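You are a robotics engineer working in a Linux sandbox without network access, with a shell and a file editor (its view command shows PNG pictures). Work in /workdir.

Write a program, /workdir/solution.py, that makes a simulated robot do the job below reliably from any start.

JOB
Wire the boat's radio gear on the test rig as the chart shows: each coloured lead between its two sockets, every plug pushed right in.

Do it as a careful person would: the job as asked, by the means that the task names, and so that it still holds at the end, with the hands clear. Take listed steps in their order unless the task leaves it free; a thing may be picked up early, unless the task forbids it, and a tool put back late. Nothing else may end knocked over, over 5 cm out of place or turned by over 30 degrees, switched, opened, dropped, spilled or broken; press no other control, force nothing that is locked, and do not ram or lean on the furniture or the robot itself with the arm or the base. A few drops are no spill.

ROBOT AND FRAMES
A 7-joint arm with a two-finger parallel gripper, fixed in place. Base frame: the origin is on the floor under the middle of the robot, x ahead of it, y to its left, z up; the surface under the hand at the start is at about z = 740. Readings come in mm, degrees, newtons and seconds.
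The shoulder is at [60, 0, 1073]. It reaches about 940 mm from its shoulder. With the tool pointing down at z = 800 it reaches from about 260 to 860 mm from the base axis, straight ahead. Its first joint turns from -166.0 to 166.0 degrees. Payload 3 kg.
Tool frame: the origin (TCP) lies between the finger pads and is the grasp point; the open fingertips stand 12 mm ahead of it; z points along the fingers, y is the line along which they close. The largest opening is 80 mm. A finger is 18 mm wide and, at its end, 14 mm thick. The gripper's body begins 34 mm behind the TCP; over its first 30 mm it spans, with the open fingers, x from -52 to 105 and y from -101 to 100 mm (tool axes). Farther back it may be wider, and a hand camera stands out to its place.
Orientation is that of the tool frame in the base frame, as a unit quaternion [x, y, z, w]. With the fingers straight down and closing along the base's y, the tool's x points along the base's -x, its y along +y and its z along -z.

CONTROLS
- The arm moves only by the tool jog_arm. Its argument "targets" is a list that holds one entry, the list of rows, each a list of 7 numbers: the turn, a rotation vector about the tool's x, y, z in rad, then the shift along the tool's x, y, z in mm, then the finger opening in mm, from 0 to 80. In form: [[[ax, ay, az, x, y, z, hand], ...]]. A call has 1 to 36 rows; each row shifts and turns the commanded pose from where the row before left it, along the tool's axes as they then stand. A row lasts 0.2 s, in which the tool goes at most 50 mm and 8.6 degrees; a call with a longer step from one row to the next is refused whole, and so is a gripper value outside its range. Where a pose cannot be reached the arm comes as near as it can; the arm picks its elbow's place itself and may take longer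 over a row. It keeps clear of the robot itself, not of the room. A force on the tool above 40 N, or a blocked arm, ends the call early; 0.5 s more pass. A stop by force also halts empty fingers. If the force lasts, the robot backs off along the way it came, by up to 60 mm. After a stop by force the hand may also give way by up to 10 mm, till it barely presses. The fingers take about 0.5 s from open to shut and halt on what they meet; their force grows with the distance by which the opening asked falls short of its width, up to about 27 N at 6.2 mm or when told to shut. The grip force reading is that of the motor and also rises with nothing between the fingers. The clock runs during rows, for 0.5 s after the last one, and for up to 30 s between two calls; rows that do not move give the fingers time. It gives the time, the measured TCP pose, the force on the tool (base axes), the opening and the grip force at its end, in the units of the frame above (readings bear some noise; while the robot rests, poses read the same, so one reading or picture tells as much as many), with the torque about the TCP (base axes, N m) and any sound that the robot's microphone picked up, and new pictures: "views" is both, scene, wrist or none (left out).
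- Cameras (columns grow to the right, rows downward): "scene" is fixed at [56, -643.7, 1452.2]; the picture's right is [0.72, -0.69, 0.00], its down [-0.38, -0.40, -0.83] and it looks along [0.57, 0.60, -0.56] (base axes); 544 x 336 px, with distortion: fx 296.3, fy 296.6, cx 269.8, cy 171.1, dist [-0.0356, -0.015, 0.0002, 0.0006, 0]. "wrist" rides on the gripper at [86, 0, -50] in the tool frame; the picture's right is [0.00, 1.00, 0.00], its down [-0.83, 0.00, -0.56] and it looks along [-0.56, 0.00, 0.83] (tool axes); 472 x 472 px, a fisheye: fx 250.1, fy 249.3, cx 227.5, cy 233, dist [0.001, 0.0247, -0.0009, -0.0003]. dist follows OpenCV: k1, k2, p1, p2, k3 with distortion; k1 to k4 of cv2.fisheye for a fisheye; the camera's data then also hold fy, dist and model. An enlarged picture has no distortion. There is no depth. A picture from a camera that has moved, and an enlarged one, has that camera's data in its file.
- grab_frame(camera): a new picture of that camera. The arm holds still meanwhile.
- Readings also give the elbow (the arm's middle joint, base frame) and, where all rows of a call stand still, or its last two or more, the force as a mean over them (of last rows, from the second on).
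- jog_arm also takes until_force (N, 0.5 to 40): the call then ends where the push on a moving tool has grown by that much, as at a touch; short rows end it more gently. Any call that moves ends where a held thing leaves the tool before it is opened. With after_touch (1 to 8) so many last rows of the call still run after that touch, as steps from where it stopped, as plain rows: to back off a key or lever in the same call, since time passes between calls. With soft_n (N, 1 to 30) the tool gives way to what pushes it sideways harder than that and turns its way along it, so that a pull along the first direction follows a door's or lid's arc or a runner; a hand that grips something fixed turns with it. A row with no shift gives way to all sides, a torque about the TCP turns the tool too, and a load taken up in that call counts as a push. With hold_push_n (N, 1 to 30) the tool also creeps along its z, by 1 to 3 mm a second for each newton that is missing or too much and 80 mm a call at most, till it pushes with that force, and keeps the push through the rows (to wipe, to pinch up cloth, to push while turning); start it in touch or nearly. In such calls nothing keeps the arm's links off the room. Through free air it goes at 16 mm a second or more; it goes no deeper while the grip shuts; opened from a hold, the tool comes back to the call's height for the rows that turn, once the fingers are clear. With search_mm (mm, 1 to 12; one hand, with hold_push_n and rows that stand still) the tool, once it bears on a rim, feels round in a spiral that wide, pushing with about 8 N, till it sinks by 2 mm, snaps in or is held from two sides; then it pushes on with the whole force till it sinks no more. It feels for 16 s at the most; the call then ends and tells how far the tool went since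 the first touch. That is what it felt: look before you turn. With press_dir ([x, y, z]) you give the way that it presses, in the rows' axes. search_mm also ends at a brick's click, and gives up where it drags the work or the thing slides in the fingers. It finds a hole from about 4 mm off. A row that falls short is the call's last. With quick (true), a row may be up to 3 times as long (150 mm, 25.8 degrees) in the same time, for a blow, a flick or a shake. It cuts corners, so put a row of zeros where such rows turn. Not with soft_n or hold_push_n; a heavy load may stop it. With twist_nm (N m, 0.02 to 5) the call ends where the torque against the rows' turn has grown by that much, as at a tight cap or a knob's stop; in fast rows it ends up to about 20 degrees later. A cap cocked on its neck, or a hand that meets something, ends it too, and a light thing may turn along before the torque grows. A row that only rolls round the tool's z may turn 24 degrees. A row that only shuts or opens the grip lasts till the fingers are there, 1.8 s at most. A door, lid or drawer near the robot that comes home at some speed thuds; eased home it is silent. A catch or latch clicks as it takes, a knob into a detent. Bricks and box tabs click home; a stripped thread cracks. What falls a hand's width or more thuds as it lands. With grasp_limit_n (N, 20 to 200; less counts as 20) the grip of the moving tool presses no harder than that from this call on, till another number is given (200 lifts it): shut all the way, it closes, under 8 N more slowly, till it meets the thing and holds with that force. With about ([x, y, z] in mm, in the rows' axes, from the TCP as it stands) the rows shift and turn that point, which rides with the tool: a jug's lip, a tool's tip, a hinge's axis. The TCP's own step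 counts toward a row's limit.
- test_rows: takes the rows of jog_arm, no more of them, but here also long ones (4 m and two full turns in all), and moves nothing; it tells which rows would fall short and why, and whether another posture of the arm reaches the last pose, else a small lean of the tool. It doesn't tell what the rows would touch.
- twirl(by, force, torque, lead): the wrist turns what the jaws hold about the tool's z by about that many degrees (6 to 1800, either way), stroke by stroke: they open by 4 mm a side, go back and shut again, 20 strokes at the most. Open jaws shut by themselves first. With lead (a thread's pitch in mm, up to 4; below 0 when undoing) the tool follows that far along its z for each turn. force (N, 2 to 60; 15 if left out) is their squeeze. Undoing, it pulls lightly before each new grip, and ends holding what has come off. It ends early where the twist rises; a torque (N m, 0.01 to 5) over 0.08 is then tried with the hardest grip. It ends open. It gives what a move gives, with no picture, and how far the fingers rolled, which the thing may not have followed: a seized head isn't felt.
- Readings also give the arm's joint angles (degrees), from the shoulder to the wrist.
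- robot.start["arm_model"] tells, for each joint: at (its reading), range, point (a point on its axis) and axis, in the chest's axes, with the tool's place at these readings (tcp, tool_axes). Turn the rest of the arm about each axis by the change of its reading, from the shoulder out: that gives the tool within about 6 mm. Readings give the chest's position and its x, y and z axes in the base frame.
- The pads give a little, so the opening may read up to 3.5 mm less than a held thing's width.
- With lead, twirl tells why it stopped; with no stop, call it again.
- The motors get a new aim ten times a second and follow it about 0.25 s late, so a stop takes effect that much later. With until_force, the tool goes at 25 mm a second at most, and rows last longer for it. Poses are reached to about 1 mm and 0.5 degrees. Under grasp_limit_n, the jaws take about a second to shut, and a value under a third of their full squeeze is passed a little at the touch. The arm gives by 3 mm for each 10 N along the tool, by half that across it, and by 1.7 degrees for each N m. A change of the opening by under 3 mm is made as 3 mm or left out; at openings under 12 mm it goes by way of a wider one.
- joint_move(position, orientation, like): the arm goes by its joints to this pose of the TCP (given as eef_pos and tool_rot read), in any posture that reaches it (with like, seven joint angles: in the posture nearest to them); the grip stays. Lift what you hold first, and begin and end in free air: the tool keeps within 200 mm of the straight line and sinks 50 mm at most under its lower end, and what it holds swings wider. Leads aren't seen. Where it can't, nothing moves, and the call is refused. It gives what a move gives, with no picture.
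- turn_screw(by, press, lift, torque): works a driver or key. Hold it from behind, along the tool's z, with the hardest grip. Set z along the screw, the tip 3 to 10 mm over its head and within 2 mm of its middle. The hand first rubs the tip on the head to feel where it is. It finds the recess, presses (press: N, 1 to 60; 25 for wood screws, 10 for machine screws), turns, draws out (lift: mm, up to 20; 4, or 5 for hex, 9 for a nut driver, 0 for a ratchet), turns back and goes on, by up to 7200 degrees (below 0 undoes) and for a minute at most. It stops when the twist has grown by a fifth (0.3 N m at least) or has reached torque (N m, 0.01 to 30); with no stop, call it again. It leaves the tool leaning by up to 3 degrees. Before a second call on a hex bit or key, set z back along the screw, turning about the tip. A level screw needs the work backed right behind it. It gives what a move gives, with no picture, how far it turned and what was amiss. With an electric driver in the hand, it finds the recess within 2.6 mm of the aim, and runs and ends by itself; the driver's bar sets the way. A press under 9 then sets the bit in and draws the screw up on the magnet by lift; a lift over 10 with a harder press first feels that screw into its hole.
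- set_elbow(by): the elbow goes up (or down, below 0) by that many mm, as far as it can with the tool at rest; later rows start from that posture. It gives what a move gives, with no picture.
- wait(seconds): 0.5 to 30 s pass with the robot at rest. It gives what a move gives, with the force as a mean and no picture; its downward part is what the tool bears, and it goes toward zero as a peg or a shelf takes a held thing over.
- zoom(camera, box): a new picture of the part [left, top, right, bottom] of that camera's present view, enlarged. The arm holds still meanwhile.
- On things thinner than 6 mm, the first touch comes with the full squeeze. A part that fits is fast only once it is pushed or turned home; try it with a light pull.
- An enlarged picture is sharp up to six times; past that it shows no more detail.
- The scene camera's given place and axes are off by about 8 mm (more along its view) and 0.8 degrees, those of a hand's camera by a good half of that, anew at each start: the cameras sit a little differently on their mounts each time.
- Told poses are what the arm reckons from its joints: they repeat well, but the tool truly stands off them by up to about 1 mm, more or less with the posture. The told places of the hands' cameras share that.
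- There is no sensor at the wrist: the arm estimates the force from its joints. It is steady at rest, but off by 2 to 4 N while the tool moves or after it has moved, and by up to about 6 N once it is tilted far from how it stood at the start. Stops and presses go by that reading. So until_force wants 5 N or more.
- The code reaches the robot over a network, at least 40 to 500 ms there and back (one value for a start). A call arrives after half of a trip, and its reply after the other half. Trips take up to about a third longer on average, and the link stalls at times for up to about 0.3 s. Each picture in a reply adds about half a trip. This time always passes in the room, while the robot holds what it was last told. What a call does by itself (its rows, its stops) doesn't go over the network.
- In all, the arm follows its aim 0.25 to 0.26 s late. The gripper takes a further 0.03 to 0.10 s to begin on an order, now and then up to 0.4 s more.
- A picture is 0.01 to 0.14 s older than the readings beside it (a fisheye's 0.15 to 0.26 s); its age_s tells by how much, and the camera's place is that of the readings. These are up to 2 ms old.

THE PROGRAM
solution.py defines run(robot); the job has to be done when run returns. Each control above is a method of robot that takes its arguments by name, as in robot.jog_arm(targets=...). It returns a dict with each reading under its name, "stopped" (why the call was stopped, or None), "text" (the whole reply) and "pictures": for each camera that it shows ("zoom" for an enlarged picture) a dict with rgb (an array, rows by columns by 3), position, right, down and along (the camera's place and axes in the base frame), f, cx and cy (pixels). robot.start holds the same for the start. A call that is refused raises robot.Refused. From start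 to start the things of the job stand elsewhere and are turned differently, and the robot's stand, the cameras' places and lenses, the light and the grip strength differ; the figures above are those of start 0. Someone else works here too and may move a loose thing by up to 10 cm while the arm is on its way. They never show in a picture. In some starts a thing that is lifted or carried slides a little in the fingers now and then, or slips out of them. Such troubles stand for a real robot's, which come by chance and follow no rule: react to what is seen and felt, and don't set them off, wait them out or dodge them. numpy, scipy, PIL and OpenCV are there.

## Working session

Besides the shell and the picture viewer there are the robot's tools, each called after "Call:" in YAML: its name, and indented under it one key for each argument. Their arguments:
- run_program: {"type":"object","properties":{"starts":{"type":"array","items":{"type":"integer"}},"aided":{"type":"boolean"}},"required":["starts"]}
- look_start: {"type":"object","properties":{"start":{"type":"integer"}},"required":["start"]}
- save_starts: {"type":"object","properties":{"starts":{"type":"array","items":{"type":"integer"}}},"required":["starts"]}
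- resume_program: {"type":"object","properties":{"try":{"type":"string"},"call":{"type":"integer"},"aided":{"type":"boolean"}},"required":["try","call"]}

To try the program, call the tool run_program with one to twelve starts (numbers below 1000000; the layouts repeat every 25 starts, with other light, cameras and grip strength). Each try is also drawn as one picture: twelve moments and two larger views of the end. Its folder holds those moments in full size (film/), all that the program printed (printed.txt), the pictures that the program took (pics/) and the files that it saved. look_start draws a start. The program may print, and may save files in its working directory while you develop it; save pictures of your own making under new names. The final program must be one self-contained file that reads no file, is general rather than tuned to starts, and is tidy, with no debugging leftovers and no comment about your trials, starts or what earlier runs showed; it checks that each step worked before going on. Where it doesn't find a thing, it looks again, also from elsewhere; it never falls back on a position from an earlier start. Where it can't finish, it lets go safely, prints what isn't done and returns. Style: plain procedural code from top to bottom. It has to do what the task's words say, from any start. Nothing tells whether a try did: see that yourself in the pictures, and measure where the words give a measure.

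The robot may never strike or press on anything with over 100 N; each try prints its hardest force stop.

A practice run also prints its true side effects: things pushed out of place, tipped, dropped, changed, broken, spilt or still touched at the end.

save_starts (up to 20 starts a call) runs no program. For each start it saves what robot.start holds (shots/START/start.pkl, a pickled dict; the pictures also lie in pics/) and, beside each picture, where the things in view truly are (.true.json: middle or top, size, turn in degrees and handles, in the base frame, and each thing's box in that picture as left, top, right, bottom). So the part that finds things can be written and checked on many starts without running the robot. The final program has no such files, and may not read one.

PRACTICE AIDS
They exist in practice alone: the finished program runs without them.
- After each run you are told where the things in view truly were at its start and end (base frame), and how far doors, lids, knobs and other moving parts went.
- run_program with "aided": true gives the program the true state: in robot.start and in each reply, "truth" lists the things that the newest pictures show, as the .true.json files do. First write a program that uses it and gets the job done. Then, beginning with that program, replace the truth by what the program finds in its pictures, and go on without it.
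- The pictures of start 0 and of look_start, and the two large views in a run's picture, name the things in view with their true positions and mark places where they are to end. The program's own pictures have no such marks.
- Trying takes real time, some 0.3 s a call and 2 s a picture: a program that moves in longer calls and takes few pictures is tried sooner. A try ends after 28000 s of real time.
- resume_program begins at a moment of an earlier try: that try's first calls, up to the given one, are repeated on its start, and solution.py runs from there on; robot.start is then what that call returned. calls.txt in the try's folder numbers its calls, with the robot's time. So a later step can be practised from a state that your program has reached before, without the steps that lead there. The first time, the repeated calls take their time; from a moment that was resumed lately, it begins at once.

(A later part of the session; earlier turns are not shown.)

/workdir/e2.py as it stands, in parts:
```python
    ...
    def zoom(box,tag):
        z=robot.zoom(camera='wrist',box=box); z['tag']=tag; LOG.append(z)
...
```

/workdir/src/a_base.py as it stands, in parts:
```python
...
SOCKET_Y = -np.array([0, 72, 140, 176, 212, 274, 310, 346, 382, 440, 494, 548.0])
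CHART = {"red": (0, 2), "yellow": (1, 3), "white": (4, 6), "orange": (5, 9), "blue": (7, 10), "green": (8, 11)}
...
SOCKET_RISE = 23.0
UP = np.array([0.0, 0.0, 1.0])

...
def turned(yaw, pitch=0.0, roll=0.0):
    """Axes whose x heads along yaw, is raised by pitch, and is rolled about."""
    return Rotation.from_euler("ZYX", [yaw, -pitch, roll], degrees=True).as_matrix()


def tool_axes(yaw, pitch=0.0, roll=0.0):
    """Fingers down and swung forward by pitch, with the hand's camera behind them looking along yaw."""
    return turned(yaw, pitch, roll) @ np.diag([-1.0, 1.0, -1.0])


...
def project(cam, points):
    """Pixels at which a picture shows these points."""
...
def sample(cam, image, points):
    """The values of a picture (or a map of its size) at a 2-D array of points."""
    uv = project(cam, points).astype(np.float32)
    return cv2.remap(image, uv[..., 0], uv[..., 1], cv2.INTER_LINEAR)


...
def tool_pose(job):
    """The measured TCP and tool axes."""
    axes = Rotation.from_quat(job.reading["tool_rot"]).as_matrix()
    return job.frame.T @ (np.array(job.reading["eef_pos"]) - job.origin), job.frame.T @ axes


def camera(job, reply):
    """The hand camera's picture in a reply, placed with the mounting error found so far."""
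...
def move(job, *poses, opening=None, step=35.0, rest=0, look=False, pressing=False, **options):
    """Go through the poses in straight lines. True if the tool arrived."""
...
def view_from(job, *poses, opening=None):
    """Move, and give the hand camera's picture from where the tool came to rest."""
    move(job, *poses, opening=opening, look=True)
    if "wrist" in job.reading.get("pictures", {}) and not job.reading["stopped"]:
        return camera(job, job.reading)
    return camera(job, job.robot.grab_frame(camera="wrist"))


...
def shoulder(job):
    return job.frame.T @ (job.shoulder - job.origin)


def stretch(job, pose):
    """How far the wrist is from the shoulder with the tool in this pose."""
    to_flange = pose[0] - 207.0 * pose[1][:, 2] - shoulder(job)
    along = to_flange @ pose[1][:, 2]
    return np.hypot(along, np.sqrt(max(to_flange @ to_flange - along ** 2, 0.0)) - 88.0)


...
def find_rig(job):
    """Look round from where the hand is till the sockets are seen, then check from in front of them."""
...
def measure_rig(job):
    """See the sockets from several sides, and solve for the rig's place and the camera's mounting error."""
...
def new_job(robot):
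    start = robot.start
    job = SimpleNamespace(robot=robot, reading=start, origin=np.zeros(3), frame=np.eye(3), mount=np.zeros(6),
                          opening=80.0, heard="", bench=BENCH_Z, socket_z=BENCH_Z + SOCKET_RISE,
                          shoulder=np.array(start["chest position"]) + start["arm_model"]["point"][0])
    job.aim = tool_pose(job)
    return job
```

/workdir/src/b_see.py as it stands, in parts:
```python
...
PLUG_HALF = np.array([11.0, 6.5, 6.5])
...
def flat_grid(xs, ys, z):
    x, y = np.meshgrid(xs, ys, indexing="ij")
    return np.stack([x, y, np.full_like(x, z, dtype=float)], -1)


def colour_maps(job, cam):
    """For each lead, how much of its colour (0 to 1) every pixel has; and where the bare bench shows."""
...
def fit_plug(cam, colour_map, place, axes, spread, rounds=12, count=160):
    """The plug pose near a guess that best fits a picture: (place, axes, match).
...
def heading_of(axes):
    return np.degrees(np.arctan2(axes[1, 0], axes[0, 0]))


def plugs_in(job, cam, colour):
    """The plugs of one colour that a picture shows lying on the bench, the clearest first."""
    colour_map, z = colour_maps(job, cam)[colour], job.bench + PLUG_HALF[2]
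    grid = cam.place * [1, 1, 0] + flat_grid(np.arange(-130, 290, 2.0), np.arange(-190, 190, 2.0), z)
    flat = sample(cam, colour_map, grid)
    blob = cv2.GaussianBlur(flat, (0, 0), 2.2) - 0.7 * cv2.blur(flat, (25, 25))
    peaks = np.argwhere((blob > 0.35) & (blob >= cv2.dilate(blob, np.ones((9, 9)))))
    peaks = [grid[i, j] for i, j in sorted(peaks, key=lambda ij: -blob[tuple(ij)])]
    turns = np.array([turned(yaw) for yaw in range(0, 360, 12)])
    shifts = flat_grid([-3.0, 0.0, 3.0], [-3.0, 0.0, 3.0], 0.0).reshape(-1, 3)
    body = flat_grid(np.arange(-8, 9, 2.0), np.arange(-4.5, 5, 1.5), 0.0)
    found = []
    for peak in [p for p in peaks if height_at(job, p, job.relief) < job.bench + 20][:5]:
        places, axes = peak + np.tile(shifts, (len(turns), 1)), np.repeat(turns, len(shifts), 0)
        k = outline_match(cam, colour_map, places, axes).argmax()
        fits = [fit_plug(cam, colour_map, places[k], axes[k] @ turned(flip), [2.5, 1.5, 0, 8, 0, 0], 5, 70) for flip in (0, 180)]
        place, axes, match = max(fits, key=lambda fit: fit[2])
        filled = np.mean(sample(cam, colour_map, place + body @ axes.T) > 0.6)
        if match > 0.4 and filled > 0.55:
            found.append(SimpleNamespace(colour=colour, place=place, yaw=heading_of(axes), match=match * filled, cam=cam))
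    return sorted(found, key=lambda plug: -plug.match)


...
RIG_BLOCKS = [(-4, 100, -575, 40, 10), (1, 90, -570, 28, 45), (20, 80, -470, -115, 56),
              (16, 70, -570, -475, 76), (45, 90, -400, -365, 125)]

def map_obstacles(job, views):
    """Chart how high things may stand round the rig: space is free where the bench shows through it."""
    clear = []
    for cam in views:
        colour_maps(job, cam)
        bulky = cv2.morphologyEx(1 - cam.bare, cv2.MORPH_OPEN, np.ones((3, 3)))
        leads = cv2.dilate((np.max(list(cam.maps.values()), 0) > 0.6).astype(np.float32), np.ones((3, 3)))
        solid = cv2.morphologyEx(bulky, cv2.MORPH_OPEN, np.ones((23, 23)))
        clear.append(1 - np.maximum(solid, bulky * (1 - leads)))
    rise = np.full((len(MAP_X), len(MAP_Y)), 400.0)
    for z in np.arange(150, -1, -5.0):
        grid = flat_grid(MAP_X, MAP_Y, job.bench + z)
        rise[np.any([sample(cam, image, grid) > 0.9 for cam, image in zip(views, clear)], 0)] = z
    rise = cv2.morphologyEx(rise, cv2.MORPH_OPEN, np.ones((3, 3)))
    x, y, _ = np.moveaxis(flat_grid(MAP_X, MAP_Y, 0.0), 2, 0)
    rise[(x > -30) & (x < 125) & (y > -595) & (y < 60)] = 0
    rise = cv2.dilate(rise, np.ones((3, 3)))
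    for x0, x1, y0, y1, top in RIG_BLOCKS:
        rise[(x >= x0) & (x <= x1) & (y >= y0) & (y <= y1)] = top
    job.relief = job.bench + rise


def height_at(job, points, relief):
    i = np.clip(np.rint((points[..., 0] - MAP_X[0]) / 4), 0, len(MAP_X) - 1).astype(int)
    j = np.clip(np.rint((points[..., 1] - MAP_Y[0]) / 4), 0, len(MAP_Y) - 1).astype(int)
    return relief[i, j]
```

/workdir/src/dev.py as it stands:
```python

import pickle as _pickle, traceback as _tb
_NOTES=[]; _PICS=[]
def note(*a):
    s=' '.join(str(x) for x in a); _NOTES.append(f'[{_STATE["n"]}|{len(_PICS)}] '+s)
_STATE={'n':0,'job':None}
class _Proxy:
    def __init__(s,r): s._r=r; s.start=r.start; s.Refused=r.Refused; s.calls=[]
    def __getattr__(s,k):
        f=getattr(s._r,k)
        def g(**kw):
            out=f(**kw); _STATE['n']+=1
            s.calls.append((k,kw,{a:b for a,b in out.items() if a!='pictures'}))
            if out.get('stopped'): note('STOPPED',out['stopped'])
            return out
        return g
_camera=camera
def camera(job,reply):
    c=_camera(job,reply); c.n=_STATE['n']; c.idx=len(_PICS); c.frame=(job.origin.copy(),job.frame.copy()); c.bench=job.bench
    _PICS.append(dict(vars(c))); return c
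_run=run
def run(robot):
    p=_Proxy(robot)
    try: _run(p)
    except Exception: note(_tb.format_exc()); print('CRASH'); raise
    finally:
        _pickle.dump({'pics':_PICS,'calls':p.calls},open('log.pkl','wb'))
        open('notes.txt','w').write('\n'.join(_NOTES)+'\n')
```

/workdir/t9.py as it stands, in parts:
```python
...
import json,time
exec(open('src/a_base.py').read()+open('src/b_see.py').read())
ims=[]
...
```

View /workdir/v/a.png

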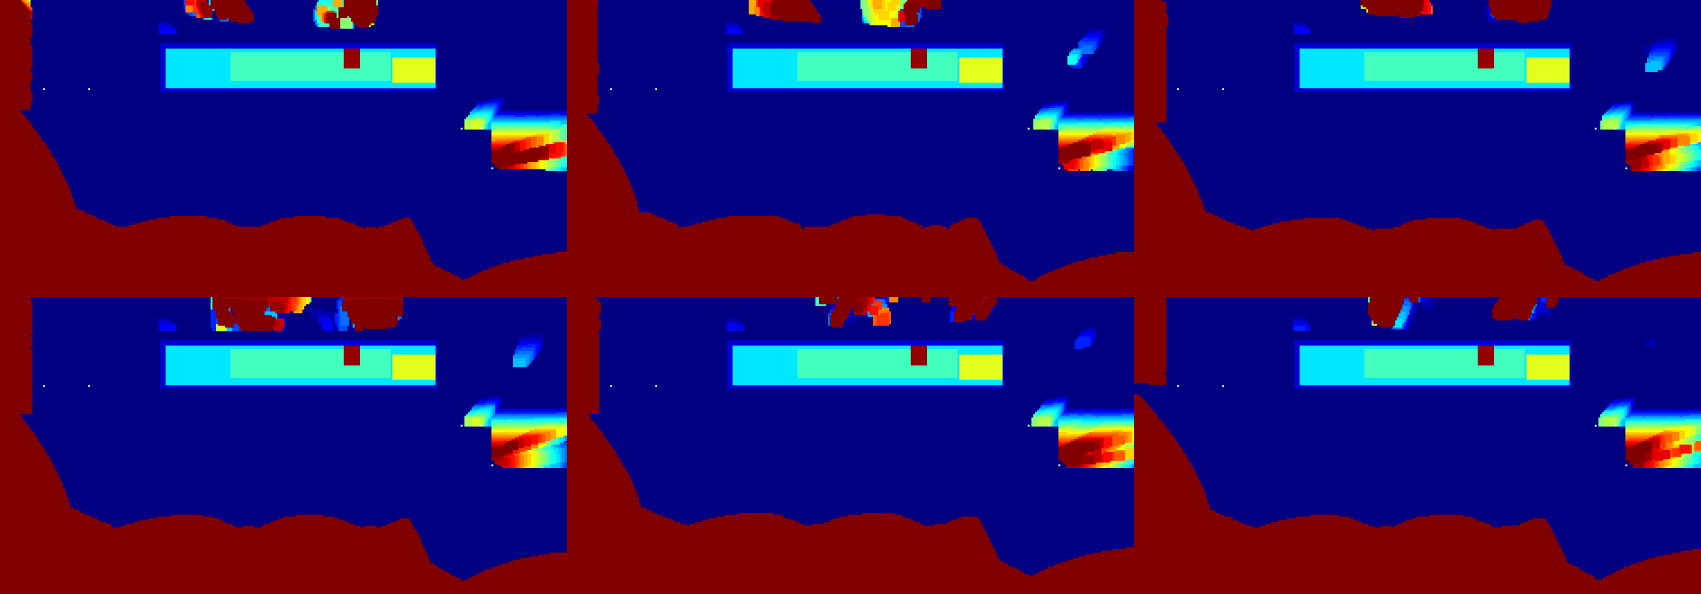

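```bash
cd /workdir; python3 - <<'EOF'
s=open('src/b_see.py').read()
s=s.replace("(45, 90, -400, -365, 125)]","(45, 100, -420, -365, 115)]")
s=s.replace('''        solid = cv2.morphologyEx(bulky, cv2.MORPH_OPEN, np.ones((23, 23)))
''','''        solid = cv2.morphologyEx(cv2.morphologyEx(bulky, cv2.MORPH_CLOSE, np.ones((3, 3))), cv2.MORPH_OPEN, np.ones((25, 25)))
''')
s=s.replace('''    rise = cv2.dilate(rise, np.ones((3, 3)))
''','''    rise = cv2.dilate(1.25 * rise, np.ones((4, 4)))
''')
s=s.replace("np.arange(-130, 290, 2.0), np.arange(-190, 190, 2.0), z)","np.arange(-140, 250, 2.0), np.arange(-180, 180, 2.0), z)")
s=s.replace('''        if match > 0.4 and filled > 0.55:
            found.append(SimpleNamespace(colour=colour, place=place, yaw=heading_of(axes), match=match * filled, cam=cam))
    return sorted(found, key=lambda plug: -plug.match)
''','''        plug = SimpleNamespace(colour=colour, place=place, yaw=heading_of(axes), match=match * filled)
        if match > 0.4 and filled > 0.55:
            plug.match *= 1.0 if len(trace_cord(lambda points: sample(cam, colour_map, points), plug, 10)) > 6 else 0.6
            found.append(plug)
    return found


def trace_cord(colour_at, plug, steps=70):
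    """Follow the cord from a plug's sleeve: its points, 4 mm apart."""
    heading = np.radians(plug.yaw + 180)
    points = [plug.place + [21 * np.cos(heading), 21 * np.sin(heading), -3.0]]
    bends, ahead = np.radians(np.arange(-42, 43, 6.0)), np.array([3.0, 5.0, 7.0, 10.0, 13.0, 16.0])
    for _ in range(steps):
        ways = np.stack([np.cos(heading + bends), np.sin(heading + bends), 0 * bends], -1)
        merit = colour_at(points[-1] + ways[:, None] * ahead[:, None]) @ [0.2, 0.2, 0.2, 0.15, 0.15, 0.1] - 0.15 * abs(bends)
        if merit.max() < 0.2:
            break
        heading += bends[merit.argmax()]
        points.append(points[-1] + 4 * ways[merit.argmax()])
    return np.array(points)
''')
s=s.replace("if height_at(job, p, job.relief) < job.bench + 20][:5]","if height_at(job, p) < job.bench + 20 and -690 < p[1] < 260][:5]")
s=s.replace("def height_at(job, points, relief):","def height_at(job, points):").replace("return relief[i, j]","return job.relief[i, j]")
s=s.replace('''"""The plugs of one colour that a picture shows lying on the bench, the clearest first."""''','''"""The plugs of one colour that a picture shows lying on the bench."""''')
s+='''

def hand_points():
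    """Points on the underside of the hand's body and of its two cameras, in the tool's frame."""
    body = [(x, y, z) for y in np.linspace(-101, 101, 35) for x, z in
            ((-21, -34), (-10, -34), (0, -34), (10, -34), (21, -34), (-25, -55), (25, -55), (-29, -80), (29, -80))]
    cameras = [(x, y, z) for y in (-18, -9, 0, 9, 18) for x, z in
               ((-52, -46), (-41, -46), (-30, -46), (80, -58), (95, -49), (107, -68))]
    return np.array(body + cameras, float)


HAND = hand_points()


def finger_points(opening):
    return np.array([(x, side * (opening / 2 + y), z) for x in (-9, 0, 9) for side in (-1, 1)
                     for y, z in ((0, 12), (7, 12), (14, 12), (25, -22))], float)


def clearance(job, pose, opening):
    """The least height of the hand over the bench and over what stands on it (fingertips may be at the bench)."""
    place, axes = pose
    body, fingers = place + HAND @ axes.T, place + finger_points(opening) @ axes.T
    under = height_at(job, fingers)
    return min((body[:, 2] - np.maximum(height_at(job, body), job.bench + 12)).min(),
               np.where(under > job.bench + 6, fingers[:, 2] - under, 99.0).min())


def can_take(job, pose, opening):
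    return stretch(job, pose) < MAX_STRETCH and clearance(job, pose, opening) > 3.0


def shifted(pose, x=0.0, y=0.0, z=0.0):
    return pose[0] + [x, y, z], pose[1]


def way_to(job, goal, height):
    """Poses that take the hand up to at least this height over the bench, across and down to a goal."""
    here = job.aim
    turn = Rotation.from_matrix(here[1].T @ goal[1]).as_rotvec()
    for z in job.bench + np.arange(height, 260, 15):
        a, b = shifted(here, z=max(z - here[0][2], 0)), shifted(goal, z=max(z - goal[0][2], 0))
        across = [(a[0] + t * (b[0] - a[0]), here[1] @ Rotation.from_rotvec(t * turn).as_matrix()) for t in np.linspace(0, 1, 40)]
        if min(clearance(job, pose, job.opening) for pose in across) > 6.0:
            break
    way = [pose for pose, end in ((a, here), (b, goal)) if pose[0][2] > end[0][2] + 0.5]
    return way + [goal]


def within_reach(job, pose):
    """A pose for looking, drawn toward the robot if it is too far off."""
    inward = (shoulder(job) - pose[0]) * [1, 1, 0]
    while stretch(job, pose) > MAX_STRETCH - 6:
        pose = shifted(pose, *(5 * inward / np.linalg.norm(inward)))
    return pose


# ---------------------------------------------------------------- surveying the bench

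def look_down(job, spots):
    """Pictures from high over these spots of the bench, taken from the nearer end of their list."""
    if abs(spots[-1][1] - job.aim[0][1]) < abs(spots[0][1] - job.aim[0][1]):
        spots = spots[::-1]
    poses = [within_reach(job, (np.array([x, y, job.bench + 190]), tool_axes(0, -10))) for x, y in spots]
    if job.aim[0][2] < job.bench + 100:
        move(job, shifted(job.aim, z=job.bench + 110 - job.aim[0][2]))
    return [view_from(job, pose, opening=80) for pose in poses]


def survey(job, views):
    """What the pictures show: each lead's loose plugs with their cords, and the sockets that hold a plug."""
    centres = np.array([cam.place[:2] + [50, 0] for cam in views])

    def colour_at(colour, points):
        nearest = np.linalg.norm(points[..., None, :2] - centres, axis=-1).argmin(-1)
        values = np.zeros(points.shape[:2], np.float32)
        for k in np.unique(nearest):
            values[nearest == k] = sample(views[k], colour_maps(job, views[k])[colour], points)[nearest == k]
        return values

    scene = SimpleNamespace(colour_at=colour_at, plugs=[], filled=set())
    stub = flat_grid(np.arange(-32.0, -11.0, 2.0), [-1.0, 0.0, 1.0], job.socket_z + 2)
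    for colour, sockets in CHART.items():
        filled = [k for k in sockets if k in job.tried and colour_at(colour, stub + [0, SOCKET_Y[k], 0]).mean() > 0.5]
        scene.filled.update(filled)
        if len(filled) == 2:
            continue
        taken = [cam.place + (np.array([-11, SOCKET_Y[k], job.socket_z]) - cam.place)
                 * (cam.place[2] - job.bench - 6.5) / (cam.place[2] - job.socket_z) for k in filled for cam in views]
        loose = []
        for plug in sorted((p for cam in views for p in plugs_in(job, cam, colour)), key=lambda p: -p.match):
            if plug.match > 0.36 and all(np.linalg.norm(plug.place - other) > 12 for other in taken):
                plug.cord = trace_cord(lambda points: colour_at(colour, points), plug)
                loose.append(plug)
                taken.append(plug.place)
        scene.plugs += loose[:2 - len(filled)]
    return scene


def other_leads_at(scene, colour, points):
    return np.max([scene.colour_at(other, points) for other in CHART if other != colour], 0)


def zoom_on(job, point, half):
    """An enlarged picture of what lies within half (mm) of a point."""
    (place, axes), lens = tool_pose(job), job.lens
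    same = lens.tool[0] + lens.tool[1] @ axes.T @ (point - place)
    size = np.clip(half * lens.focal[0] / np.linalg.norm(same - lens.place), 40, 150)
    corner = np.clip(project(lens, same) - size, 0, np.array(lens.rgb.shape[1::-1]) - 2 * size - 1)
    return camera(job, job.robot.zoom(camera="wrist", box=[int(v) for v in (*corner, *(corner + 2 * size))]))
'''
open('src/b_see.py','w').write(s)
s=open('src/a_base.py').read()
s=s.replace('''UP = np.array''','''MAX_STRETCH = 711.0
UP = np.array''')
s=s.replace('''opening=80.0, heard="",''','''opening=80.0, heard="", tried=set(), home=set(), setbacks=[],''')
open('src/a_base.py','w').write(s)
EOF
cat > src/c_do.py <<'EOF'


# ---------------------------------------------------------------- grips

OPENING = 24.0


def plug_grip(job, plug, pitch, roll, depth):
    """The tool pose that takes a lying plug's body from the sides, with the fingertips depth over the bench."""
    frame = turned(plug.yaw, 0, roll)
    axes = frame @ tool_axes(0, pitch)
    place = plug.place - frame[:, 0] * (12 * np.sin(np.radians(pitch)) + 9 * np.cos(np.radians(pitch)) - 7.5)
    lowest = (place + finger_points(OPENING) @ axes.T)[:, 2].min()
    return place + frame[:, 2] * (job.bench + depth - lowest) / frame[2, 2], axes


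def seat_pose(job, held, socket, roll):
    """The tool pose at which a held plug (place and axes in the tool's frame) is right in a socket."""
    axes = turned(0, 0, roll) @ held[1].T
    return np.array([-PLUG_HALF[0], SOCKET_Y[socket], job.socket_z]) - axes @ held[0], axes


def seat_roll(job, held, socket):
    """A roll about the round pin with which the hand can push a held plug into a socket, or None."""
    for roll in (0, 6, -6, 11, -11):
        seat = seat_pose(job, held, socket, roll)
        if all(can_take(job, shifted(seat, x), OPENING) for x in (-18, -8, 2)):
            return roll
    return None


def plan_grip(job, plug, socket, depth=1.0):
    """(tool pose, the plug as it will be held) for a grip that suits both the plug and its socket, or None."""
    if abs(plug.yaw) > 125:
        return None
    for roll in (0, 7, -7, 14, -14):
        for pitch in (10, 6, 14, 18, 22, 2):
            grip = plug_grip(job, plug, pitch, roll, depth)
            held = grip[1].T @ (plug.place - grip[0]), tool_axes(0, pitch).T
            if can_take(job, grip, OPENING) and seat_roll(job, held, socket) is not None:
                return grip, held
    return None


def in_the_way(scene, plug):
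    """True if another lead lies across a plug, or another plug is where the fingers have to go."""
    axes = turned(plug.yaw)
    top = plug.place + flat_grid(np.arange(-14, 18, 1.5), np.arange(-3, 4, 1.5), 6.0) @ axes.T
    if (other_leads_at(scene, plug.colour, top) > 0.5).mean(1).max() > 0.7:
        return True
    for other in scene.plugs:
        body = (other.place + flat_grid(np.linspace(-18, 18, 13), [-5.5, 0, 5.5], 0.0) @ turned(other.yaw).T - plug.place) @ axes
        if other is not plug and ((abs(body[..., 0] + 3) < 11) & (abs(body[..., 1]) < OPENING / 2 + 14)).any():
            return True
    return False


def is_holding(job):
    return 9.0 < job.reading["finger_gap"] < 15.0


# ---------------------------------------------------------------- choosing the next plug

def next_moves(job, scene):
    """(cost, plug, socket) for each lead that still has a plug to go in, the most promising first."""
    moves = []
    for colour, sockets in CHART.items():
        plugs = sorted((p for p in scene.plugs if p.colour == colour), key=lambda p: -p.place[1])
        empty = [k for k in sockets if k not in scene.filled]
        if not plugs:
            continue
        if len(empty) == 1:
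            plug, socket, cost = plugs[0], empty[0], -5.0
        else:
            # The plug that opens the cord's loop goes first, so that the cord is never crossed over itself.
            outward = [SOCKET_Y[empty[0]] - plugs[0].place[1], plugs[-1].place[1] - SOCKET_Y[empty[1]]]
            end = 0 if outward[0] > outward[1] else -1
            if min(outward) > -10 and (in_the_way(scene, plugs[end]) or not plan_grip(job, plugs[end], empty[end])):
                end = -1 - end
            plug, socket = plugs[end], empty[end]
            cost = 8.0 * (len(plugs) < 2) + 1.5 * len(under_loop(scene, colour)) + 2.0 * min(lies_under(scene, plug), 1)
        cost += 10.0 * (in_the_way(scene, plug) or not plan_grip(job, plug, socket))
        moves.append((cost + 3.0 * max(job.setbacks.count(colour) - 2, 0), plug, socket))
    return sorted(moves, key=lambda move: move[0])


def under_loop(scene, colour):
    """The loose plugs of other leads that lie where this lead's cord will hang."""
    left, right = SOCKET_Y[list(CHART[colour])]
    return [p for p in scene.plugs if p.colour != colour and right - 20 < p.place[1] < left + 20 and p.place[0] > -160]


def lies_under(scene, plug):
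    """How often a plug's cord passes under another lead."""
    own, other = scene.colour_at(plug.colour, plug.cord[None])[0], other_leads_at(scene, plug.colour, plug.cord[None])[0]
    return int(((other > 0.5) & (own < 0.3)).sum())


# ---------------------------------------------------------------- picking up and plugging in

def look_closely(job, plug, grip):
    """From over a plug, find exactly how it lies. Gives the plug and its picture, or None if it has gone."""
    for _ in range(3):
        move(job, *way_to(job, within_reach(job, shifted(grip, z=60)), 70), opening=OPENING, rest=2)
        cam = zoom_on(job, plug.place, 42)
        place, axes, match = fit_plug(cam, colour_maps(job, cam)[plug.colour], plug.place, turned(plug.yaw), [3, 3, 0.6, 8, 3, 4], 14, 200)
        note("close", plug.colour, (place - plug.place).round(1), Rotation.from_matrix(axes).as_euler("ZYX", degrees=True).round(0), round(plug.yaw), round(match, 2))
        if match < 0.5:
            return None
        return SimpleNamespace(colour=plug.colour, place=place, yaw=heading_of(axes), cam=cam)


def pick_up(job, plug, socket):
    """Take a plug. Gives how it is held, or None."""
    plug = look_closely(job, plug, plan_grip(job, plug, socket)[0])
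    if plug is None:
        return None
    beside = plug.place + flat_grid(np.arange(-14, 10, 1.0), np.r_[-27:-8, 9:28.0], -4.5) @ turned(plug.yaw).T
    cords = np.max([sample(plug.cam, colour_map, beside) for colour_map in plug.cam.maps.values()], 0)
    depth = 4.2 if (cords > 0.6).sum() > 20 else 1.0
    plan = plan_grip(job, plug, socket, depth)
    if plan is None:
        return None
    grip, held = plan
    move(job, *way_to(job, shifted(grip, z=24), 38), step=25)
    landed = move(job, grip, step=4, rest=1, until_force=10)
    off = tool_pose(job)[0] - grip[0]
    if landed or off[2] < 3.5:
        move(job, opening=0.0, rest=4)
    place, axes = tool_pose(job)
    note("grip", depth, landed, off.round(1), job.reading["finger_gap"], job.reading["finger_force"], "stretch", round(stretch(job, grip)), Rotation.from_matrix(grip[1] @ tool_axes(0)).as_euler("ZYX", degrees=True).round(0))
    if not is_holding(job):
        let_go(job)
        return None
    return axes.T @ (plug.place - place) * [1, 0, 1], held[1]


def let_go(job):
    move(job, opening=OPENING, rest=3)
    move(job, shifted(job.aim, z=40), step=15)


def see_held(job, colour, held):
    """How the plug now sits between the fingers, or None if it isn't seen there."""
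    place, axes = tool_pose(job)
    cam = zoom_on(job, place + axes @ held[0], 21)
    seen, turn, match = fit_plug(cam, colour_maps(job, cam)[colour], place + axes @ held[0], axes @ held[1], [1.5, 0.6, 2, 1, 6, 1], 14, 200)
    note("held", colour, ((seen - place - axes @ held[0]) @ axes @ held[1]).round(1), Rotation.from_matrix((axes @ held[1]).T @ turn).as_euler("ZYX", degrees=True).round(1), round(match, 2), job.reading["finger_gap"], held[0].round(1))
    return held


def put_down(job, held):
    """Lay a held plug on the bench, clear of the rig."""
    place, axes = job.aim
    flat = turned(heading_of(axes @ held[1])) @ held[1].T
    spot = np.array([min(place[0], -90), max(place[1], -520), job.bench + 17])
    move(job, *way_to(job, (spot, flat), 45), step=15, until_force=10)
    let_go(job)


def push_home(job, seat):
    """Push a held plug along its axis till it is right in. True if it went that far."""
    move(job, seat, step=1.0, pressing=True, until_force=9)
    first = (seat[0] - tool_pose(job)[0]).round(1), job.reading["contact_force"], job.heard
    heard = job.heard
    move(job, shifted(seat, 6.5), step=1.0, rest=2, pressing=True, until_force=26)
    short = seat[0] - tool_pose(job)[0]
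    note("push", *first, "then", short.round(1), job.reading["contact_force"], job.heard, job.reading["finger_gap"], "stretch", round(stretch(job, seat)))
    move(job, shifted(tool_pose(job), 0.5), rest=1, pressing=True)
    return "snap" in heard + job.heard or short[0] < 2.0


def plug_in(job, plug, socket):
    """Take a loose plug to its socket. True if it went in."""
    held = pick_up(job, plug, socket)
    if held is None:
        return False
    roll = seat_roll(job, held, socket) or 0
    seat = seat_pose(job, held, socket, roll)
    arrived = move(job, *way_to(job, shifted(seat, -65, z=28), 55), step=20, rest=2, until_force=14)
    if is_holding(job):
        held = see_held(job, plug.colour, held)
    if arrived and is_holding(job):
        arrived = move(job, shifted(seat, -16, z=28), shifted(seat, -16), step=8, rest=2, until_force=14)
        see_held(job, plug.colour, held)
    if arrived and is_holding(job):
        job.tried.add(socket)
        if push_home(job, seat):
            move(job, opening=OPENING, rest=3, pressing=True)
            move(job, shifted(job.aim, -5, z=35), step=10)
            return True
        move(job, shifted(job.aim, -18), step=3)
    note("failed", arrived, job.reading["finger_gap"])
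    if is_holding(job):
        put_down(job, held)
    else:
        let_go(job)
    return False


def gap_at(job, colour, socket):
    """How far a plug's body stands off its socket's face, or None if no plug is seen in that socket."""
    home = np.array([-PLUG_HALF[0], SOCKET_Y[socket], job.socket_z])
    move(job, *way_to(job, within_reach(job, (home + [5, 0, 80], tool_axes(0, 5))), 100), opening=OPENING, rest=2)
    cam = zoom_on(job, home, 32)
    place, axes, match = fit_plug(cam, colour_maps(job, cam)[colour], home, np.eye(3), [3, 1, 0.1, 2, 1, 6], 14, 200)
    note("gap", colour, socket, (place - home).round(1), Rotation.from_matrix(axes).as_euler("ZYX", degrees=True).round(0), round(match, 2))
    return home[0] - place[0] if match > 0.3 else None


# ---------------------------------------------------------------- drawing a lead clear by its cord

def draw_clear(job, scene, plug, socket):
    note("DRAG wanted", plug.colour, plug.place.round(), round(plug.yaw), in_the_way(scene, plug))
    return False


# ---------------------------------------------------------------- the job

NEAR_ROW = [(-110, 40), (-110, -160), (-110, -360), (-110, -560)]
FAR_ROW = [(-260, 100), (-260, -130), (-260, -360), (-260, -590)]


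def run(robot):
    job = new_job(robot)
    if not any(find_rig(job) and measure_rig(job) for _ in range(3)):
        print("Not done: the rig's sockets were not found, so no lead is plugged in.")
        return
    views = look_down(job, NEAR_ROW)
    job.lens = views[0]
    map_obstacles(job, views + look_down(job, FAR_ROW))
    for _ in range(18):
        scene = survey(job, views)
        moves = next_moves(job, scene)
        note("SCENE", sorted(scene.filled), " ".join(f"{p.colour[0]}({p.place[0]:.0f},{p.place[1]:.0f},{p.yaw:.0f}|{p.match:.2f},{4*len(p.cord)})" for p in scene.plugs), "MOVES", [(p.colour[0], k, c) for c, p, k in moves])
        if not moves:
            break
        _, plug, socket = moves[0]
        if in_the_way(scene, plug) or not plan_grip(job, plug, socket):
            done = draw_clear(job, scene, plug, socket)
            if not done:
                break
        else:
            done = plug_in(job, plug, socket)
            if done:
                gap_at(job, plug.colour, socket)
        if not done:
            job.setbacks.append(plug.colour)
        views = look_down(job, NEAR_ROW)
    print("filled", sorted(scene.filled), job.setbacks)
EOF
cat > build.sh <<'EOF'
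cd /workdir; cat src/a_base.py src/b_see.py src/c_do.py src/dev.py > solution.py; python3 -m pyflakes solution.py 2>/dev/null; python3 -c "import solution"
EOF
sh build.sh
```

```text
(no output)
```

Call:
run_program:
  starts: [0,3]

```text
start 0: the program ran to its end; ended at 552 s after 251 calls; force stops 0; side effects: none; picture: runs/008_start0/film.png
truly, at the start (base frame, mm): red lead middle [519.0, 374.0, 743.0]; red plug middle [590.0, 424.0, 747.0], turned -72.0 degrees; red plug middle [606.0, 374.0, 746.0], turned -72.0 degrees; yellow lead middle [591.0, 435.0, 743.0]; yellow plug middle [676.0, 459.0, 746.0], turned -92.0 degrees; yellow plug middle [674.0, 407.0, 746.0], turned -92.0 degrees; white lead middle [591.0, 78.0, 743.0]; white plug middle [659.0, 133.0, 746.0], turned -68.0 degrees; white plug middle [679.0, 85.0, 746.0], turned -68.0 degrees; orange lead middle [617.0, 207.0, 743.0]; orange plug middle [701.0, 232.0, 746.0], turned -91.0 degrees; orange plug middle [700.0, 180.0, 746.0], turned -91.0 degrees; blue lead middle [553.0, -159.0, 743.0]; blue plug middle [629.0, -117.0, 746.0], turned -78.0 degrees; blue plug middle [640.0, -168.0, 746.0], turned -78.0 degrees; green lead middle [546.0, -2.0, 743.0]
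truly, at the end (base frame, mm): red lead middle [565.0, 281.0, 748.0]; red plug middle [638.0, 332.0, 749.0], turned -59.0 degrees; red plug middle [634.0, 312.0, 746.0], turned -50.0 degrees; yellow lead middle [650.0, 295.0, 757.0]; yellow plug middle [732.0, 346.0, 763.0], turned -91.0 degrees; yellow plug middle [732.0, 242.0, 763.0], turned -90.0 degrees; white lead middle [649.0, 155.0, 751.0]; white plug middle [729.0, 205.0, 762.0], turned -88.0 degrees; white plug middle [732.0, 108.0, 763.0], turned -90.0 degrees; orange lead middle [659.0, 64.0, 756.0]; orange plug middle [732.0, 144.0, 763.0], turned -90.0 degrees; orange plug middle [732.0, -22.0, 763.0], turned -90.0 degrees; blue lead middle [656.0, 0.0, 758.0]; blue plug middle [732.0, 72.0, 763.0], turned -90.0 degrees; blue plug middle [732.0, -76.0, 763.0], turned -90.0 degrees; green lead middle [624.0, -96.0, 748.0]
filled [1, 3, 4, 5, 6, 7, 9, 10, 11] ['green', 'orange', 'blue']

start 3: the program ran to its end; ended at 654 s after 311 calls; force stops 1, the hardest at 40 N; side effects: none; picture: runs/008_start3/film.png
truly, at the start (base frame, mm): red lead middle [231.0, 581.0, 743.0]; red plug middle [278.0, 654.0, 746.0], turned -50.0 degrees; red plug middle [312.0, 614.0, 746.0], turned -50.0 degrees; yellow lead middle [172.0, 701.0, 743.0]; yellow plug middle [195.0, 785.0, 746.0], turned -32.0 degrees; yellow plug middle [238.0, 757.0, 746.0], turned -32.0 degrees; white lead middle [412.0, 417.0, 743.0]; white plug middle [446.0, 497.0, 746.0], turned -40.0 degrees; white plug middle [486.0, 464.0, 746.0], turned -40.0 degrees; orange lead middle [340.0, 574.0, 743.0]; orange plug middle [390.0, 645.0, 746.0], turned -53.0 degrees; orange plug middle [422.0, 604.0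, 746.0], turned -53.0 degrees; blue lead middle [599.0, 244.0, 743.0]; blue plug middle [641.0, 320.0, 746.0], turned -46.0 degrees; blue plug middle [677.0, 282.0, 746.0], turned -46.0 degrees; green lead middle [576.0, 366.0, 743.0]
truly, at the end (base frame, mm): red lead middle [323.0, 673.0, 751.0]; red plug middle [328.0, 778.0, 763.0], turned -45.0 degrees; red plug middle [427.0, 679.0, 763.0], turned -45.0 degrees; yellow lead middle [358.0, 633.0, 753.0]; yellow plug middle [379.0, 727.0, 763.0], turned -45.0 degrees; yellow plug middle [452.0, 653.0, 763.0], turned -45.0 degrees; white lead middle [456.0, 535.0, 750.0]; white plug middle [478.0, 627.0, 762.0], turned -44.0 degrees; white plug middle [547.0, 559.0, 763.0], turned -45.0 degrees; orange lead middle [514.0, 479.0, 748.0]; orange plug middle [521.0, 584.0, 762.0], turned -45.0 degrees; orange plug middle [629.0, 460.0, 748.0], turned -73.0 degrees; blue lead middle [570.0, 427.0, 751.0]; blue plug middle [573.0, 533.0, 763.0], turned -45.0 degrees; blue plug middle [676.0, 427.0, 762.0], turned -45.0 degrees; green lead middle [560.0, 411.0, 747.0]
filled [0, 1, 2, 3, 4, 5, 6, 7, 8, 9, 10] ['white', 'green', 'green', 'green', 'green', 'green', 'green']
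```

```bash
cd /workdir; cut -c1-260 runs/008_start0/notes.txt
```

```text
[9|10] rig [743.5 419.2   0. ] 0.06 763.6 mount [ 1.92 -2.86  4.2   0.07  0.15 -0.25] 49 0.15
[18|18] SCENE [] r(-153,6,19|0.74,284) r(-137,-44,20|0.74,284) y(-69,-11,-3|0.70,100) y(-68,41,-1|0.64,152) w(-83,-285,22|0.76,284) w(-64,-334,22|0.74,284) o(-44,-238,1|0.74,284) o(-43,-185,2|0.72,284) b(-104,-586,11|0.76,284) b(-114,-535,11|0.72,284) g(-115,-
[20|19] close yellow [-0.4  0.   0.5] [-2. -3. -0.] -3 0.72
[23|19] grip 1.0 True [ 0.6  0.8 -0.4] 12.4 26.7 stretch 631 [ -2. -10.   0.]
[25|20] held yellow [ 1.3  1.3 -4.6] [-1.1 20.2  0.5] 0.72 12.4 [-1.7 -0.   7.4]
[27|21] held yellow [ 2.2  1.3 -5.1] [-0.9 20.2  0.2] 0.73 12.4 [-1.7 -0.   7.4]
[28|21] STOPPED stopped in row 12: the force on the tool changed by as much as was asked; the commanded pose now lies on the row's line, as far along as the tool got
[29|21] push [7.9 0.6 0.6] [-2.4, -1.9, 1.1]  then [0.5 0.8 0.3] [-25.9, -8.1, 5.4] snap 12.4 stretch 603
[34|22] gap yellow 3 [-0.3  0.2 -0. ] [-0. -1.  0.] 0.75
[38|26] SCENE [3] r(-120,-74,23|0.57,284) y(-72,15,52|0.70,92) w(-84,-285,22|0.76,284) w(-65,-334,22|0.73,284) o(-44,-239,-2|0.73,284) o(-43,-187,-2|0.72,284) b(-104,-586,11|0.76,284) b(-115,-535,11|0.71,284) g(-113,-443,1|0.71,284) g(-115,-391,2|0.70,284) MOV
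[40|27] close yellow [-0.8  0.3  0.4] [55. -2. -1.] 52 0.71
[43|27] grip 1.0 True [ 0.3  0.1 -0.2] 12.4 27.0 stretch 618 [ 55. -18.   0.]
[45|28] held yellow [ 1.9  1.2 -2.8] [-0.8 15.2  0.2] 0.76 12.4 [-1.8  0.   9.1]
[47|29] held yellow [ 2.3  1.1 -2.9] [-0.7 15.1  0.4] 0.73 12.4 [-1.8  0.   9.1]
[48|29] STOPPED stopped in row 13: the force on the tool changed by as much as was asked; the commanded pose now lies on the row's line, as far along as the tool got
[49|29] STOPPED stopped in row 15: the force on the tool changed by as much as was asked; the commanded pose now lies on the row's line, as far along as the tool got
[49|29] push [ 7.   0.8 -0.2] [1.0, -4.0, -1.1]  then [ 0.7  0.6 -0.1] [-1.4, -1.8, 1.9] snap 12.4 stretch 625
[54|30] gap yellow 1 [0.2 0.7 0. ] [-1. -1. -0.] 0.73
[58|34] SCENE [1, 3] w(-83,-285,22|0.76,284) w(-64,-334,22|0.72,284) o(-43,-187,-3|0.73,284) o(-44,-239,-2|0.73,284) b(-104,-586,11|0.77,284) b(-114,-535,11|0.71,284) g(-113,-443,0|0.71,284) g(-116,-391,2|0.70,284) MOVES [('w', 4, 1.5), ('g', 11, 1.5), ('b', 7
[60|35] close white [-0.4 -0.1  0.4] [22. -2. -0.] 22 0.72
[63|35] grip 1.0 True [ 0.1 -0.3 -0.5] 12.4 27.1 stretch 506 [ 22. -10.   0.]
[65|36] held white [-0.3  1.4  0.5] [ 0.  -6.3 -0.2] 0.29 12.4 [-2.2  0.   7.3]
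[67|37] held white [-0.3  1.  -0.6] [ 0.4 -6.6  0.1] 0.22 12.4 [-2.2  0.   7.3]
[68|37] STOPPED stopped in row 13: the force on the tool changed by as much as was asked; the commanded pose now lies on the row's line, as far along as the tool got
[69|37] push [ 7.5  0.6 -0.1] [-3.3, -4.5, 1.0]  then [ 0.   0.9 -0.1] [-24.7, -7.2, 8.7] snap 12.4 stretch 591
[74|38] gap white 4 [-0.3 -0.   0. ] [-0. -0. -0.] 0.64
[78|42] SCENE [1, 3, 4] w(-63,-323,-34|0.71,284) o(-44,-237,1|0.73,284) o(-43,-185,2|0.71,164) b(-104,-586,11|0.75,284) b(-115,-535,11|0.72,284) g(-113,-443,0|0.72,284) g(-115,-391,2|0.71,284) MOVES [('w', 6, -5.0), ('g', 11, 1.5), ('b', 7, 3.0), ('o', 9, 6.5)
[80|43] close white [0.1 0.2 0.3] [-35.  -3.   0.] -34 0.65
[83|43] grip 1.0 True [ 0.1  0.9 -0.1] 12.4 26.8 stretch 528 [-35. -10.  -0.]
[85|44] held white [ 1.   0.9 -1.3] [-0.8 -0.5  0.1] 0.18 12.4 [-2.2 -0.   8.1]
[87|45] held white [0.1 0.2 2.6] [-0.7 -8.2 -0. ] 0.18 12.4 [-2.2 -0.   8.1]
[88|45] STOPPED stopped in row 12: the force on the tool changed by as much as was asked; the commanded pose now lies on the row's line, as far along as the tool got
[89|45] STOPPED stopped in row 17: the force on the tool changed by as much as was asked; the commanded pose now lies on the row's line, as far along as the tool got
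[89|45] push [8.8 0.8 0.2] [-4.2, -3.5, -0.1]  then [0.9 0.8 1.1] [-3.3, -1.7, 4.3] snap 12.4 stretch 567
[94|46] gap white 6 [-0.4  0.3  0. ] [-0.  0. -0.] 0.6
[98|50] SCENE [1, 3, 4, 6] r(-108,-107,39|0.58,284) o(-43,-239,-2|0.74,68) o(-43,-187,-3|0.69,184) b(-104,-586,11|0.76,284) b(-114,-535,11|0.72,284) g(-113,-443,1|0.72,284) g(-115,-391,3|0.71,284) MOVES [('g', 11, 1.5), ('o', 9, 3.0), ('b', 7, 3.0), ('r', 0, 1
[100|51] close green [1.  1.2 0. ] [ 3. -3.  0.] 1 0.75
[103|51] grip 1.0 True [ 0.2 -0.4  0.8] 12.4 26.9 stretch 465 [  3. -10.  -0.]
[105|52] held green [ 0.8  1.1 -6.3] [-0.2 -5.9 -0.2] 0.59 12.1 [-2.6 -0.   9.3]
[107|53] held green [ 0.2  1.3 -7.2] [ 0.2 -3.9  0.4] 0.59 12.1 [-2.6 -0.   9.3]
[108|53] STOPPED stopped in row 16: the force on the tool changed by as much as was asked; the commanded pose now lies on the row's line, as far along as the tool got
[109|53] STOPPED stopped in row 13: the force on the tool changed by as much as was asked; the commanded pose now lies on the row's line, as far along as the tool got
[109|53] push [6.4 1.1 1.9] [-1.6, -4.7, -2.5]  then [6.2 1.1 2.1] [-1.8, -2.7, -2.1]  12.1 stretch 567
[111|53] failed True 12.1
[112|53] STOPPED stopped in row 9: the force on the tool changed by as much as was asked; the commanded pose now lies on the row's line, as far along as the tool got
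[119|57] SCENE [1, 3, 4, 6] r(-109,-107,39|0.59,284) o(-44,-238,1|0.73,68) o(-43,-187,-4|0.72,284) b(-104,-586,11|0.75,284) b(-114,-539,7|0.69,284) g(-112,-402,43|0.72,284) g(-86,-519,0|0.70,284) MOVES [('o', 9, 1.5), ('b', 7, 1.5), ('g', 8, 1.5), ('r', 0, 10.
[121|58] close orange [ 0.2 -0.4  0.7] [-2. -2.  0.] 1 0.76
[123|58] grip 4.2 False [ 0.9 -0.2  4.2] 23.6 0.2 stretch 556 [ -2. -10.   0.]
[130|62] SCENE [1, 3, 4, 6] o(-44,-238,-3|0.73,68) o(-44,-186,-3|0.70,184) b(-104,-586,11|0.75,284) b(-114,-539,8|0.69,284) g(-111,-403,40|0.71,284) g(-86,-520,-1|0.69,284) MOVES [('o', 9, 1.5), ('b', 7, 1.5), ('g', 8, 1.5)]
[132|63] close orange [0.1 0.2 0.4] [-1. -3.  1.] -3 0.7
[135|63] grip 4.2 False [ 1.9 -0.1  3.4] 11.8 26.7 stretch 555 [ -1. -10.   0.]
[137|64] held orange [ 0.3  1.2 -0.9] [ 0.1 -2.7 -0.1] 0.54 11.8 [ 0.9 -0.  14. ]
[139|65] held orange [ 0.7  1.1 -1. ] [-0.9 -4.4 -0.1] 0.52 11.8 [ 0.9 -0.  14. ]
[140|65] STOPPED stopped in row 11: the force on the tool changed by as much as was asked; the commanded pose now lies on the row's line, as far along as the tool got
[141|65] push [9.5 0.7 1.6] [0.1, -1.6, 0.3]  then [ 0.4  1.  -0.1] [-19.6, -3.5, 5.5] snap 11.8 stretch 560
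[146|66] gap orange 9 [-0.6  0.4  0. ] [-0. -1. -1.] 0.65
[150|70] SCENE [1, 3, 4, 6, 9] o(-62,-244,53|0.72,284) b(-104,-587,11|0.76,284) b(-115,-539,7|0.69,284) g(-87,-519,1|0.70,284) g(-121,-411,41|0.46,284) MOVES [('o', 5, -5.0), ('b', 7, 1.5), ('g', 11, 11.5)]
[152|71] close orange [-0.6  0.3  0.7] [52. -4. -1.] 53 0.73
[155|71] grip 1.0 True [ 0.1 -0.3 -0.4] 12.4 27.2 stretch 528 [ 53. -10.  -7.]
[157|72] held orange [-1.6  0.9 -2.9] [-0.6 23.9  0.9] 0.67 12.4 [-2.1  0.  10.6]
[159|73] held orange [-1.3  1.  -3.3] [-0.3 17.5 -0.3] 0.57 12.4 [-2.1  0.  10.6]
[160|73] STOPPED stopped in row 13: the force on the tool changed by as much as was asked; the commanded pose now lies on the row's line, as far along as the tool got
[161|73] push [6.2 0.8 1.1] [1.6, -2.8, -1.7]  then [-0.1  0.6  0.6] [-20.7, -7.6, 3.7] snap 12.4 stretch 573
[166|74] gap orange 5 [-0.4  0.3  0. ] [-0. -0. -3.] 0.66
[170|78] SCENE [1, 3, 4, 5, 6, 9] r(-109,-107,39|0.59,284) b(-104,-586,10|0.75,284) b(-115,-539,8|0.69,284) g(-113,-403,43|0.76,284) g(-86,-519,-1|0.71,284) MOVES [('b', 7, 1.5), ('r', 0, 10.0), ('g', 8, 11.5)]
[172|79] close blue [0.1 0.2 0.6] [ 8. -3. -0.] 8 0.72
[175|79] grip 4.2 True [ 0.1  0.7 -0.8] 12.1 27.1 stretch 475 [  8. -10.  -0.]
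[177|80] held blue [ 0.5  0.8 -4.9] [-0.6 23.1 -0.2] 0.69 12.1 [-1.5 -0.  10.2]
[179|81] held blue [ 0.9  1.4 -0.4] [ 0.7 -1.7  0.2] 0.51 12.1 [-1.5 -0.  10.2]
[180|81] STOPPED stopped in row 11: the force on the tool changed by as much as was asked; the commanded pose now lies on the row's line, as far along as the tool got
[181|81] STOPPED stopped in row 17: the force on the tool changed by as much as was asked; the commanded pose now lies on the row's line, as far along as the tool got
[181|81] push [ 8.5  0.9 -0.6] [-2.2, -2.1, 1.0]  then [ 0.7  0.9 -0.7] [-2.9, -2.0, 1.6] snap 12.1 stretch 562
[186|82] gap blue 7 [0.1 0.3 0. ] [ 0. -0. -1.] 0.75
[190|86] SCENE [1, 3, 4, 5, 6, 7, 9] r(-109,-107,39|0.59,284) b(-116,-535,-77|0.77,284) g(-113,-403,42|0.77,284) g(-84,-523,-11|0.73,284) MOVES [('g', 11, 3.5), ('b', 10, 5.0), ('r', 2, 20.0)]
[192|87] close green [ 1.3  0.8 -0.2] [-9. -2.  0.] -11 0.75
[195|87] grip 1.0 True [ 0.1 -0.2 -0.5] 12.4 26.6 stretch 501 [ -9. -10.   0.]
[197|88] held green [ 0.2  1.1 -3.6] [-0.4 21.2  0.6] 0.64 12.4 [-2.4 -0.   8. ]
[199|89] held green [ 0.5  1.2 -4. ] [-0.6 21.   0.4] 0.62 12.4 [-2.4 -0.   8. ]
[200|89] STOPPED stopped in row 10: the force on the tool changed by as much as was asked; the commanded pose now lies on the row's line, as far along as the tool got
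[201|89] push [9.1 1.3 1.3] [-2.2, -4.1, -0.5]  then [-0.3  1.3  0.9] [-21.7, -5.1, 1.8] snap 12.4 stretch 568
[206|90] gap green 11 [-0.5  0.4 -0. ] [ 0. -1. -4.] 0.74
[210|94] SCENE [1, 3, 4, 5, 6, 7, 9, 11] b(-99,-557,-86|0.65,284) g(-109,-405,55|0.45,16) MOVES [('b', 10, -5.0), ('g', 8, 5.0)]
[212|95] close blue [-0.5 -1.8  0.4] [-85.  -2.   9.] -86 0.7
[215|95] grip 4.2 True [-0.4 -0.2  0.3] 12.4 27.3 stretch 514 [-85. -10.   0.]
[217|96] held blue [-0.7  1.3 -0.7] [-0.4 23.2 -1.6] 0.76 12.4 [-1.3  0.  11.4]
[219|97] held blue [-0.5  1.2 -0.9] [-0.6 23.6 -1.1] 0.74 12.4 [-1.3  0.  11.4]
[220|97] STOPPED stopped in row 11: the force on the tool changed by as much as was asked; the commanded pose now lies on the row's line, as far along as the tool got
[221|97] STOPPED stopped in row 13: the force on the tool changed by as much as was asked; the commanded pose now lies on the row's line, as far along as the tool got
[221|97] push [ 8.1  0.7 -0.9] [-3.6, -3.9, 2.5]  then [ 4.5  1.  -0.7] [-4.0, -4.8, 0.0]  12.4 stretch 562
[223|97] failed True 12.4
[224|97] STOPPED stopped in row 7: the force on the tool changed by as much as was asked; the commanded pose now lies on the row's line, as far along as the tool got
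[231|101] SCENE [1, 3, 4, 5, 6, 7, 9, 11] r(-110,-98,10|0.40,284) b(-77,-486,-37|0.74,284) g(-108,-406,64|0.74,284) MOVES [('b', 10, -5.0), ('g', 8, 5.0), ('r', 0, 10.0)]
[233|102] close blue [0.6 0.1 0.3] [-38.  -3.  -1.] -37 0.76
[236|102] grip 1.0 True [ 0.4 -0.6  0.7] 12.4 27.4 stretch 508 [-38. -10.   0.]
[238|103] held blue [-0.5  1.  -2.6] [-0.5 22.8 -0.3] 0.72 12.4 [-1.3  0.   8.5]
[240|104] held blue [-0.8  1.4 -2.6] [-0.7 23.   0.1] 0.73 12.4 [-1.3  0.   8.5]
[241|104] STOPPED stopped in row 8: the force on the tool changed by as much as was asked; the commanded pose now lies on the row's line, as far along as the tool got
[242|104] push [10.1  0.4 -0.5] [0.5, -1.3, 0.7]  then [0.3 1.1 0.2] [-23.4, -3.5, 5.4] snap 12.4 stretch 563
[247|105] gap blue 10 [0.1 0.1 0. ] [-0. -1. -0.] 0.78
[251|109] SCENE [1, 3, 4, 5, 6, 7, 9, 10, 11] g(-108,-406,66|0.43,8) MOVES [('g', 8, 5.0)]
[251|109] DRAG wanted green [-108. -406.  747.] 66 True
```

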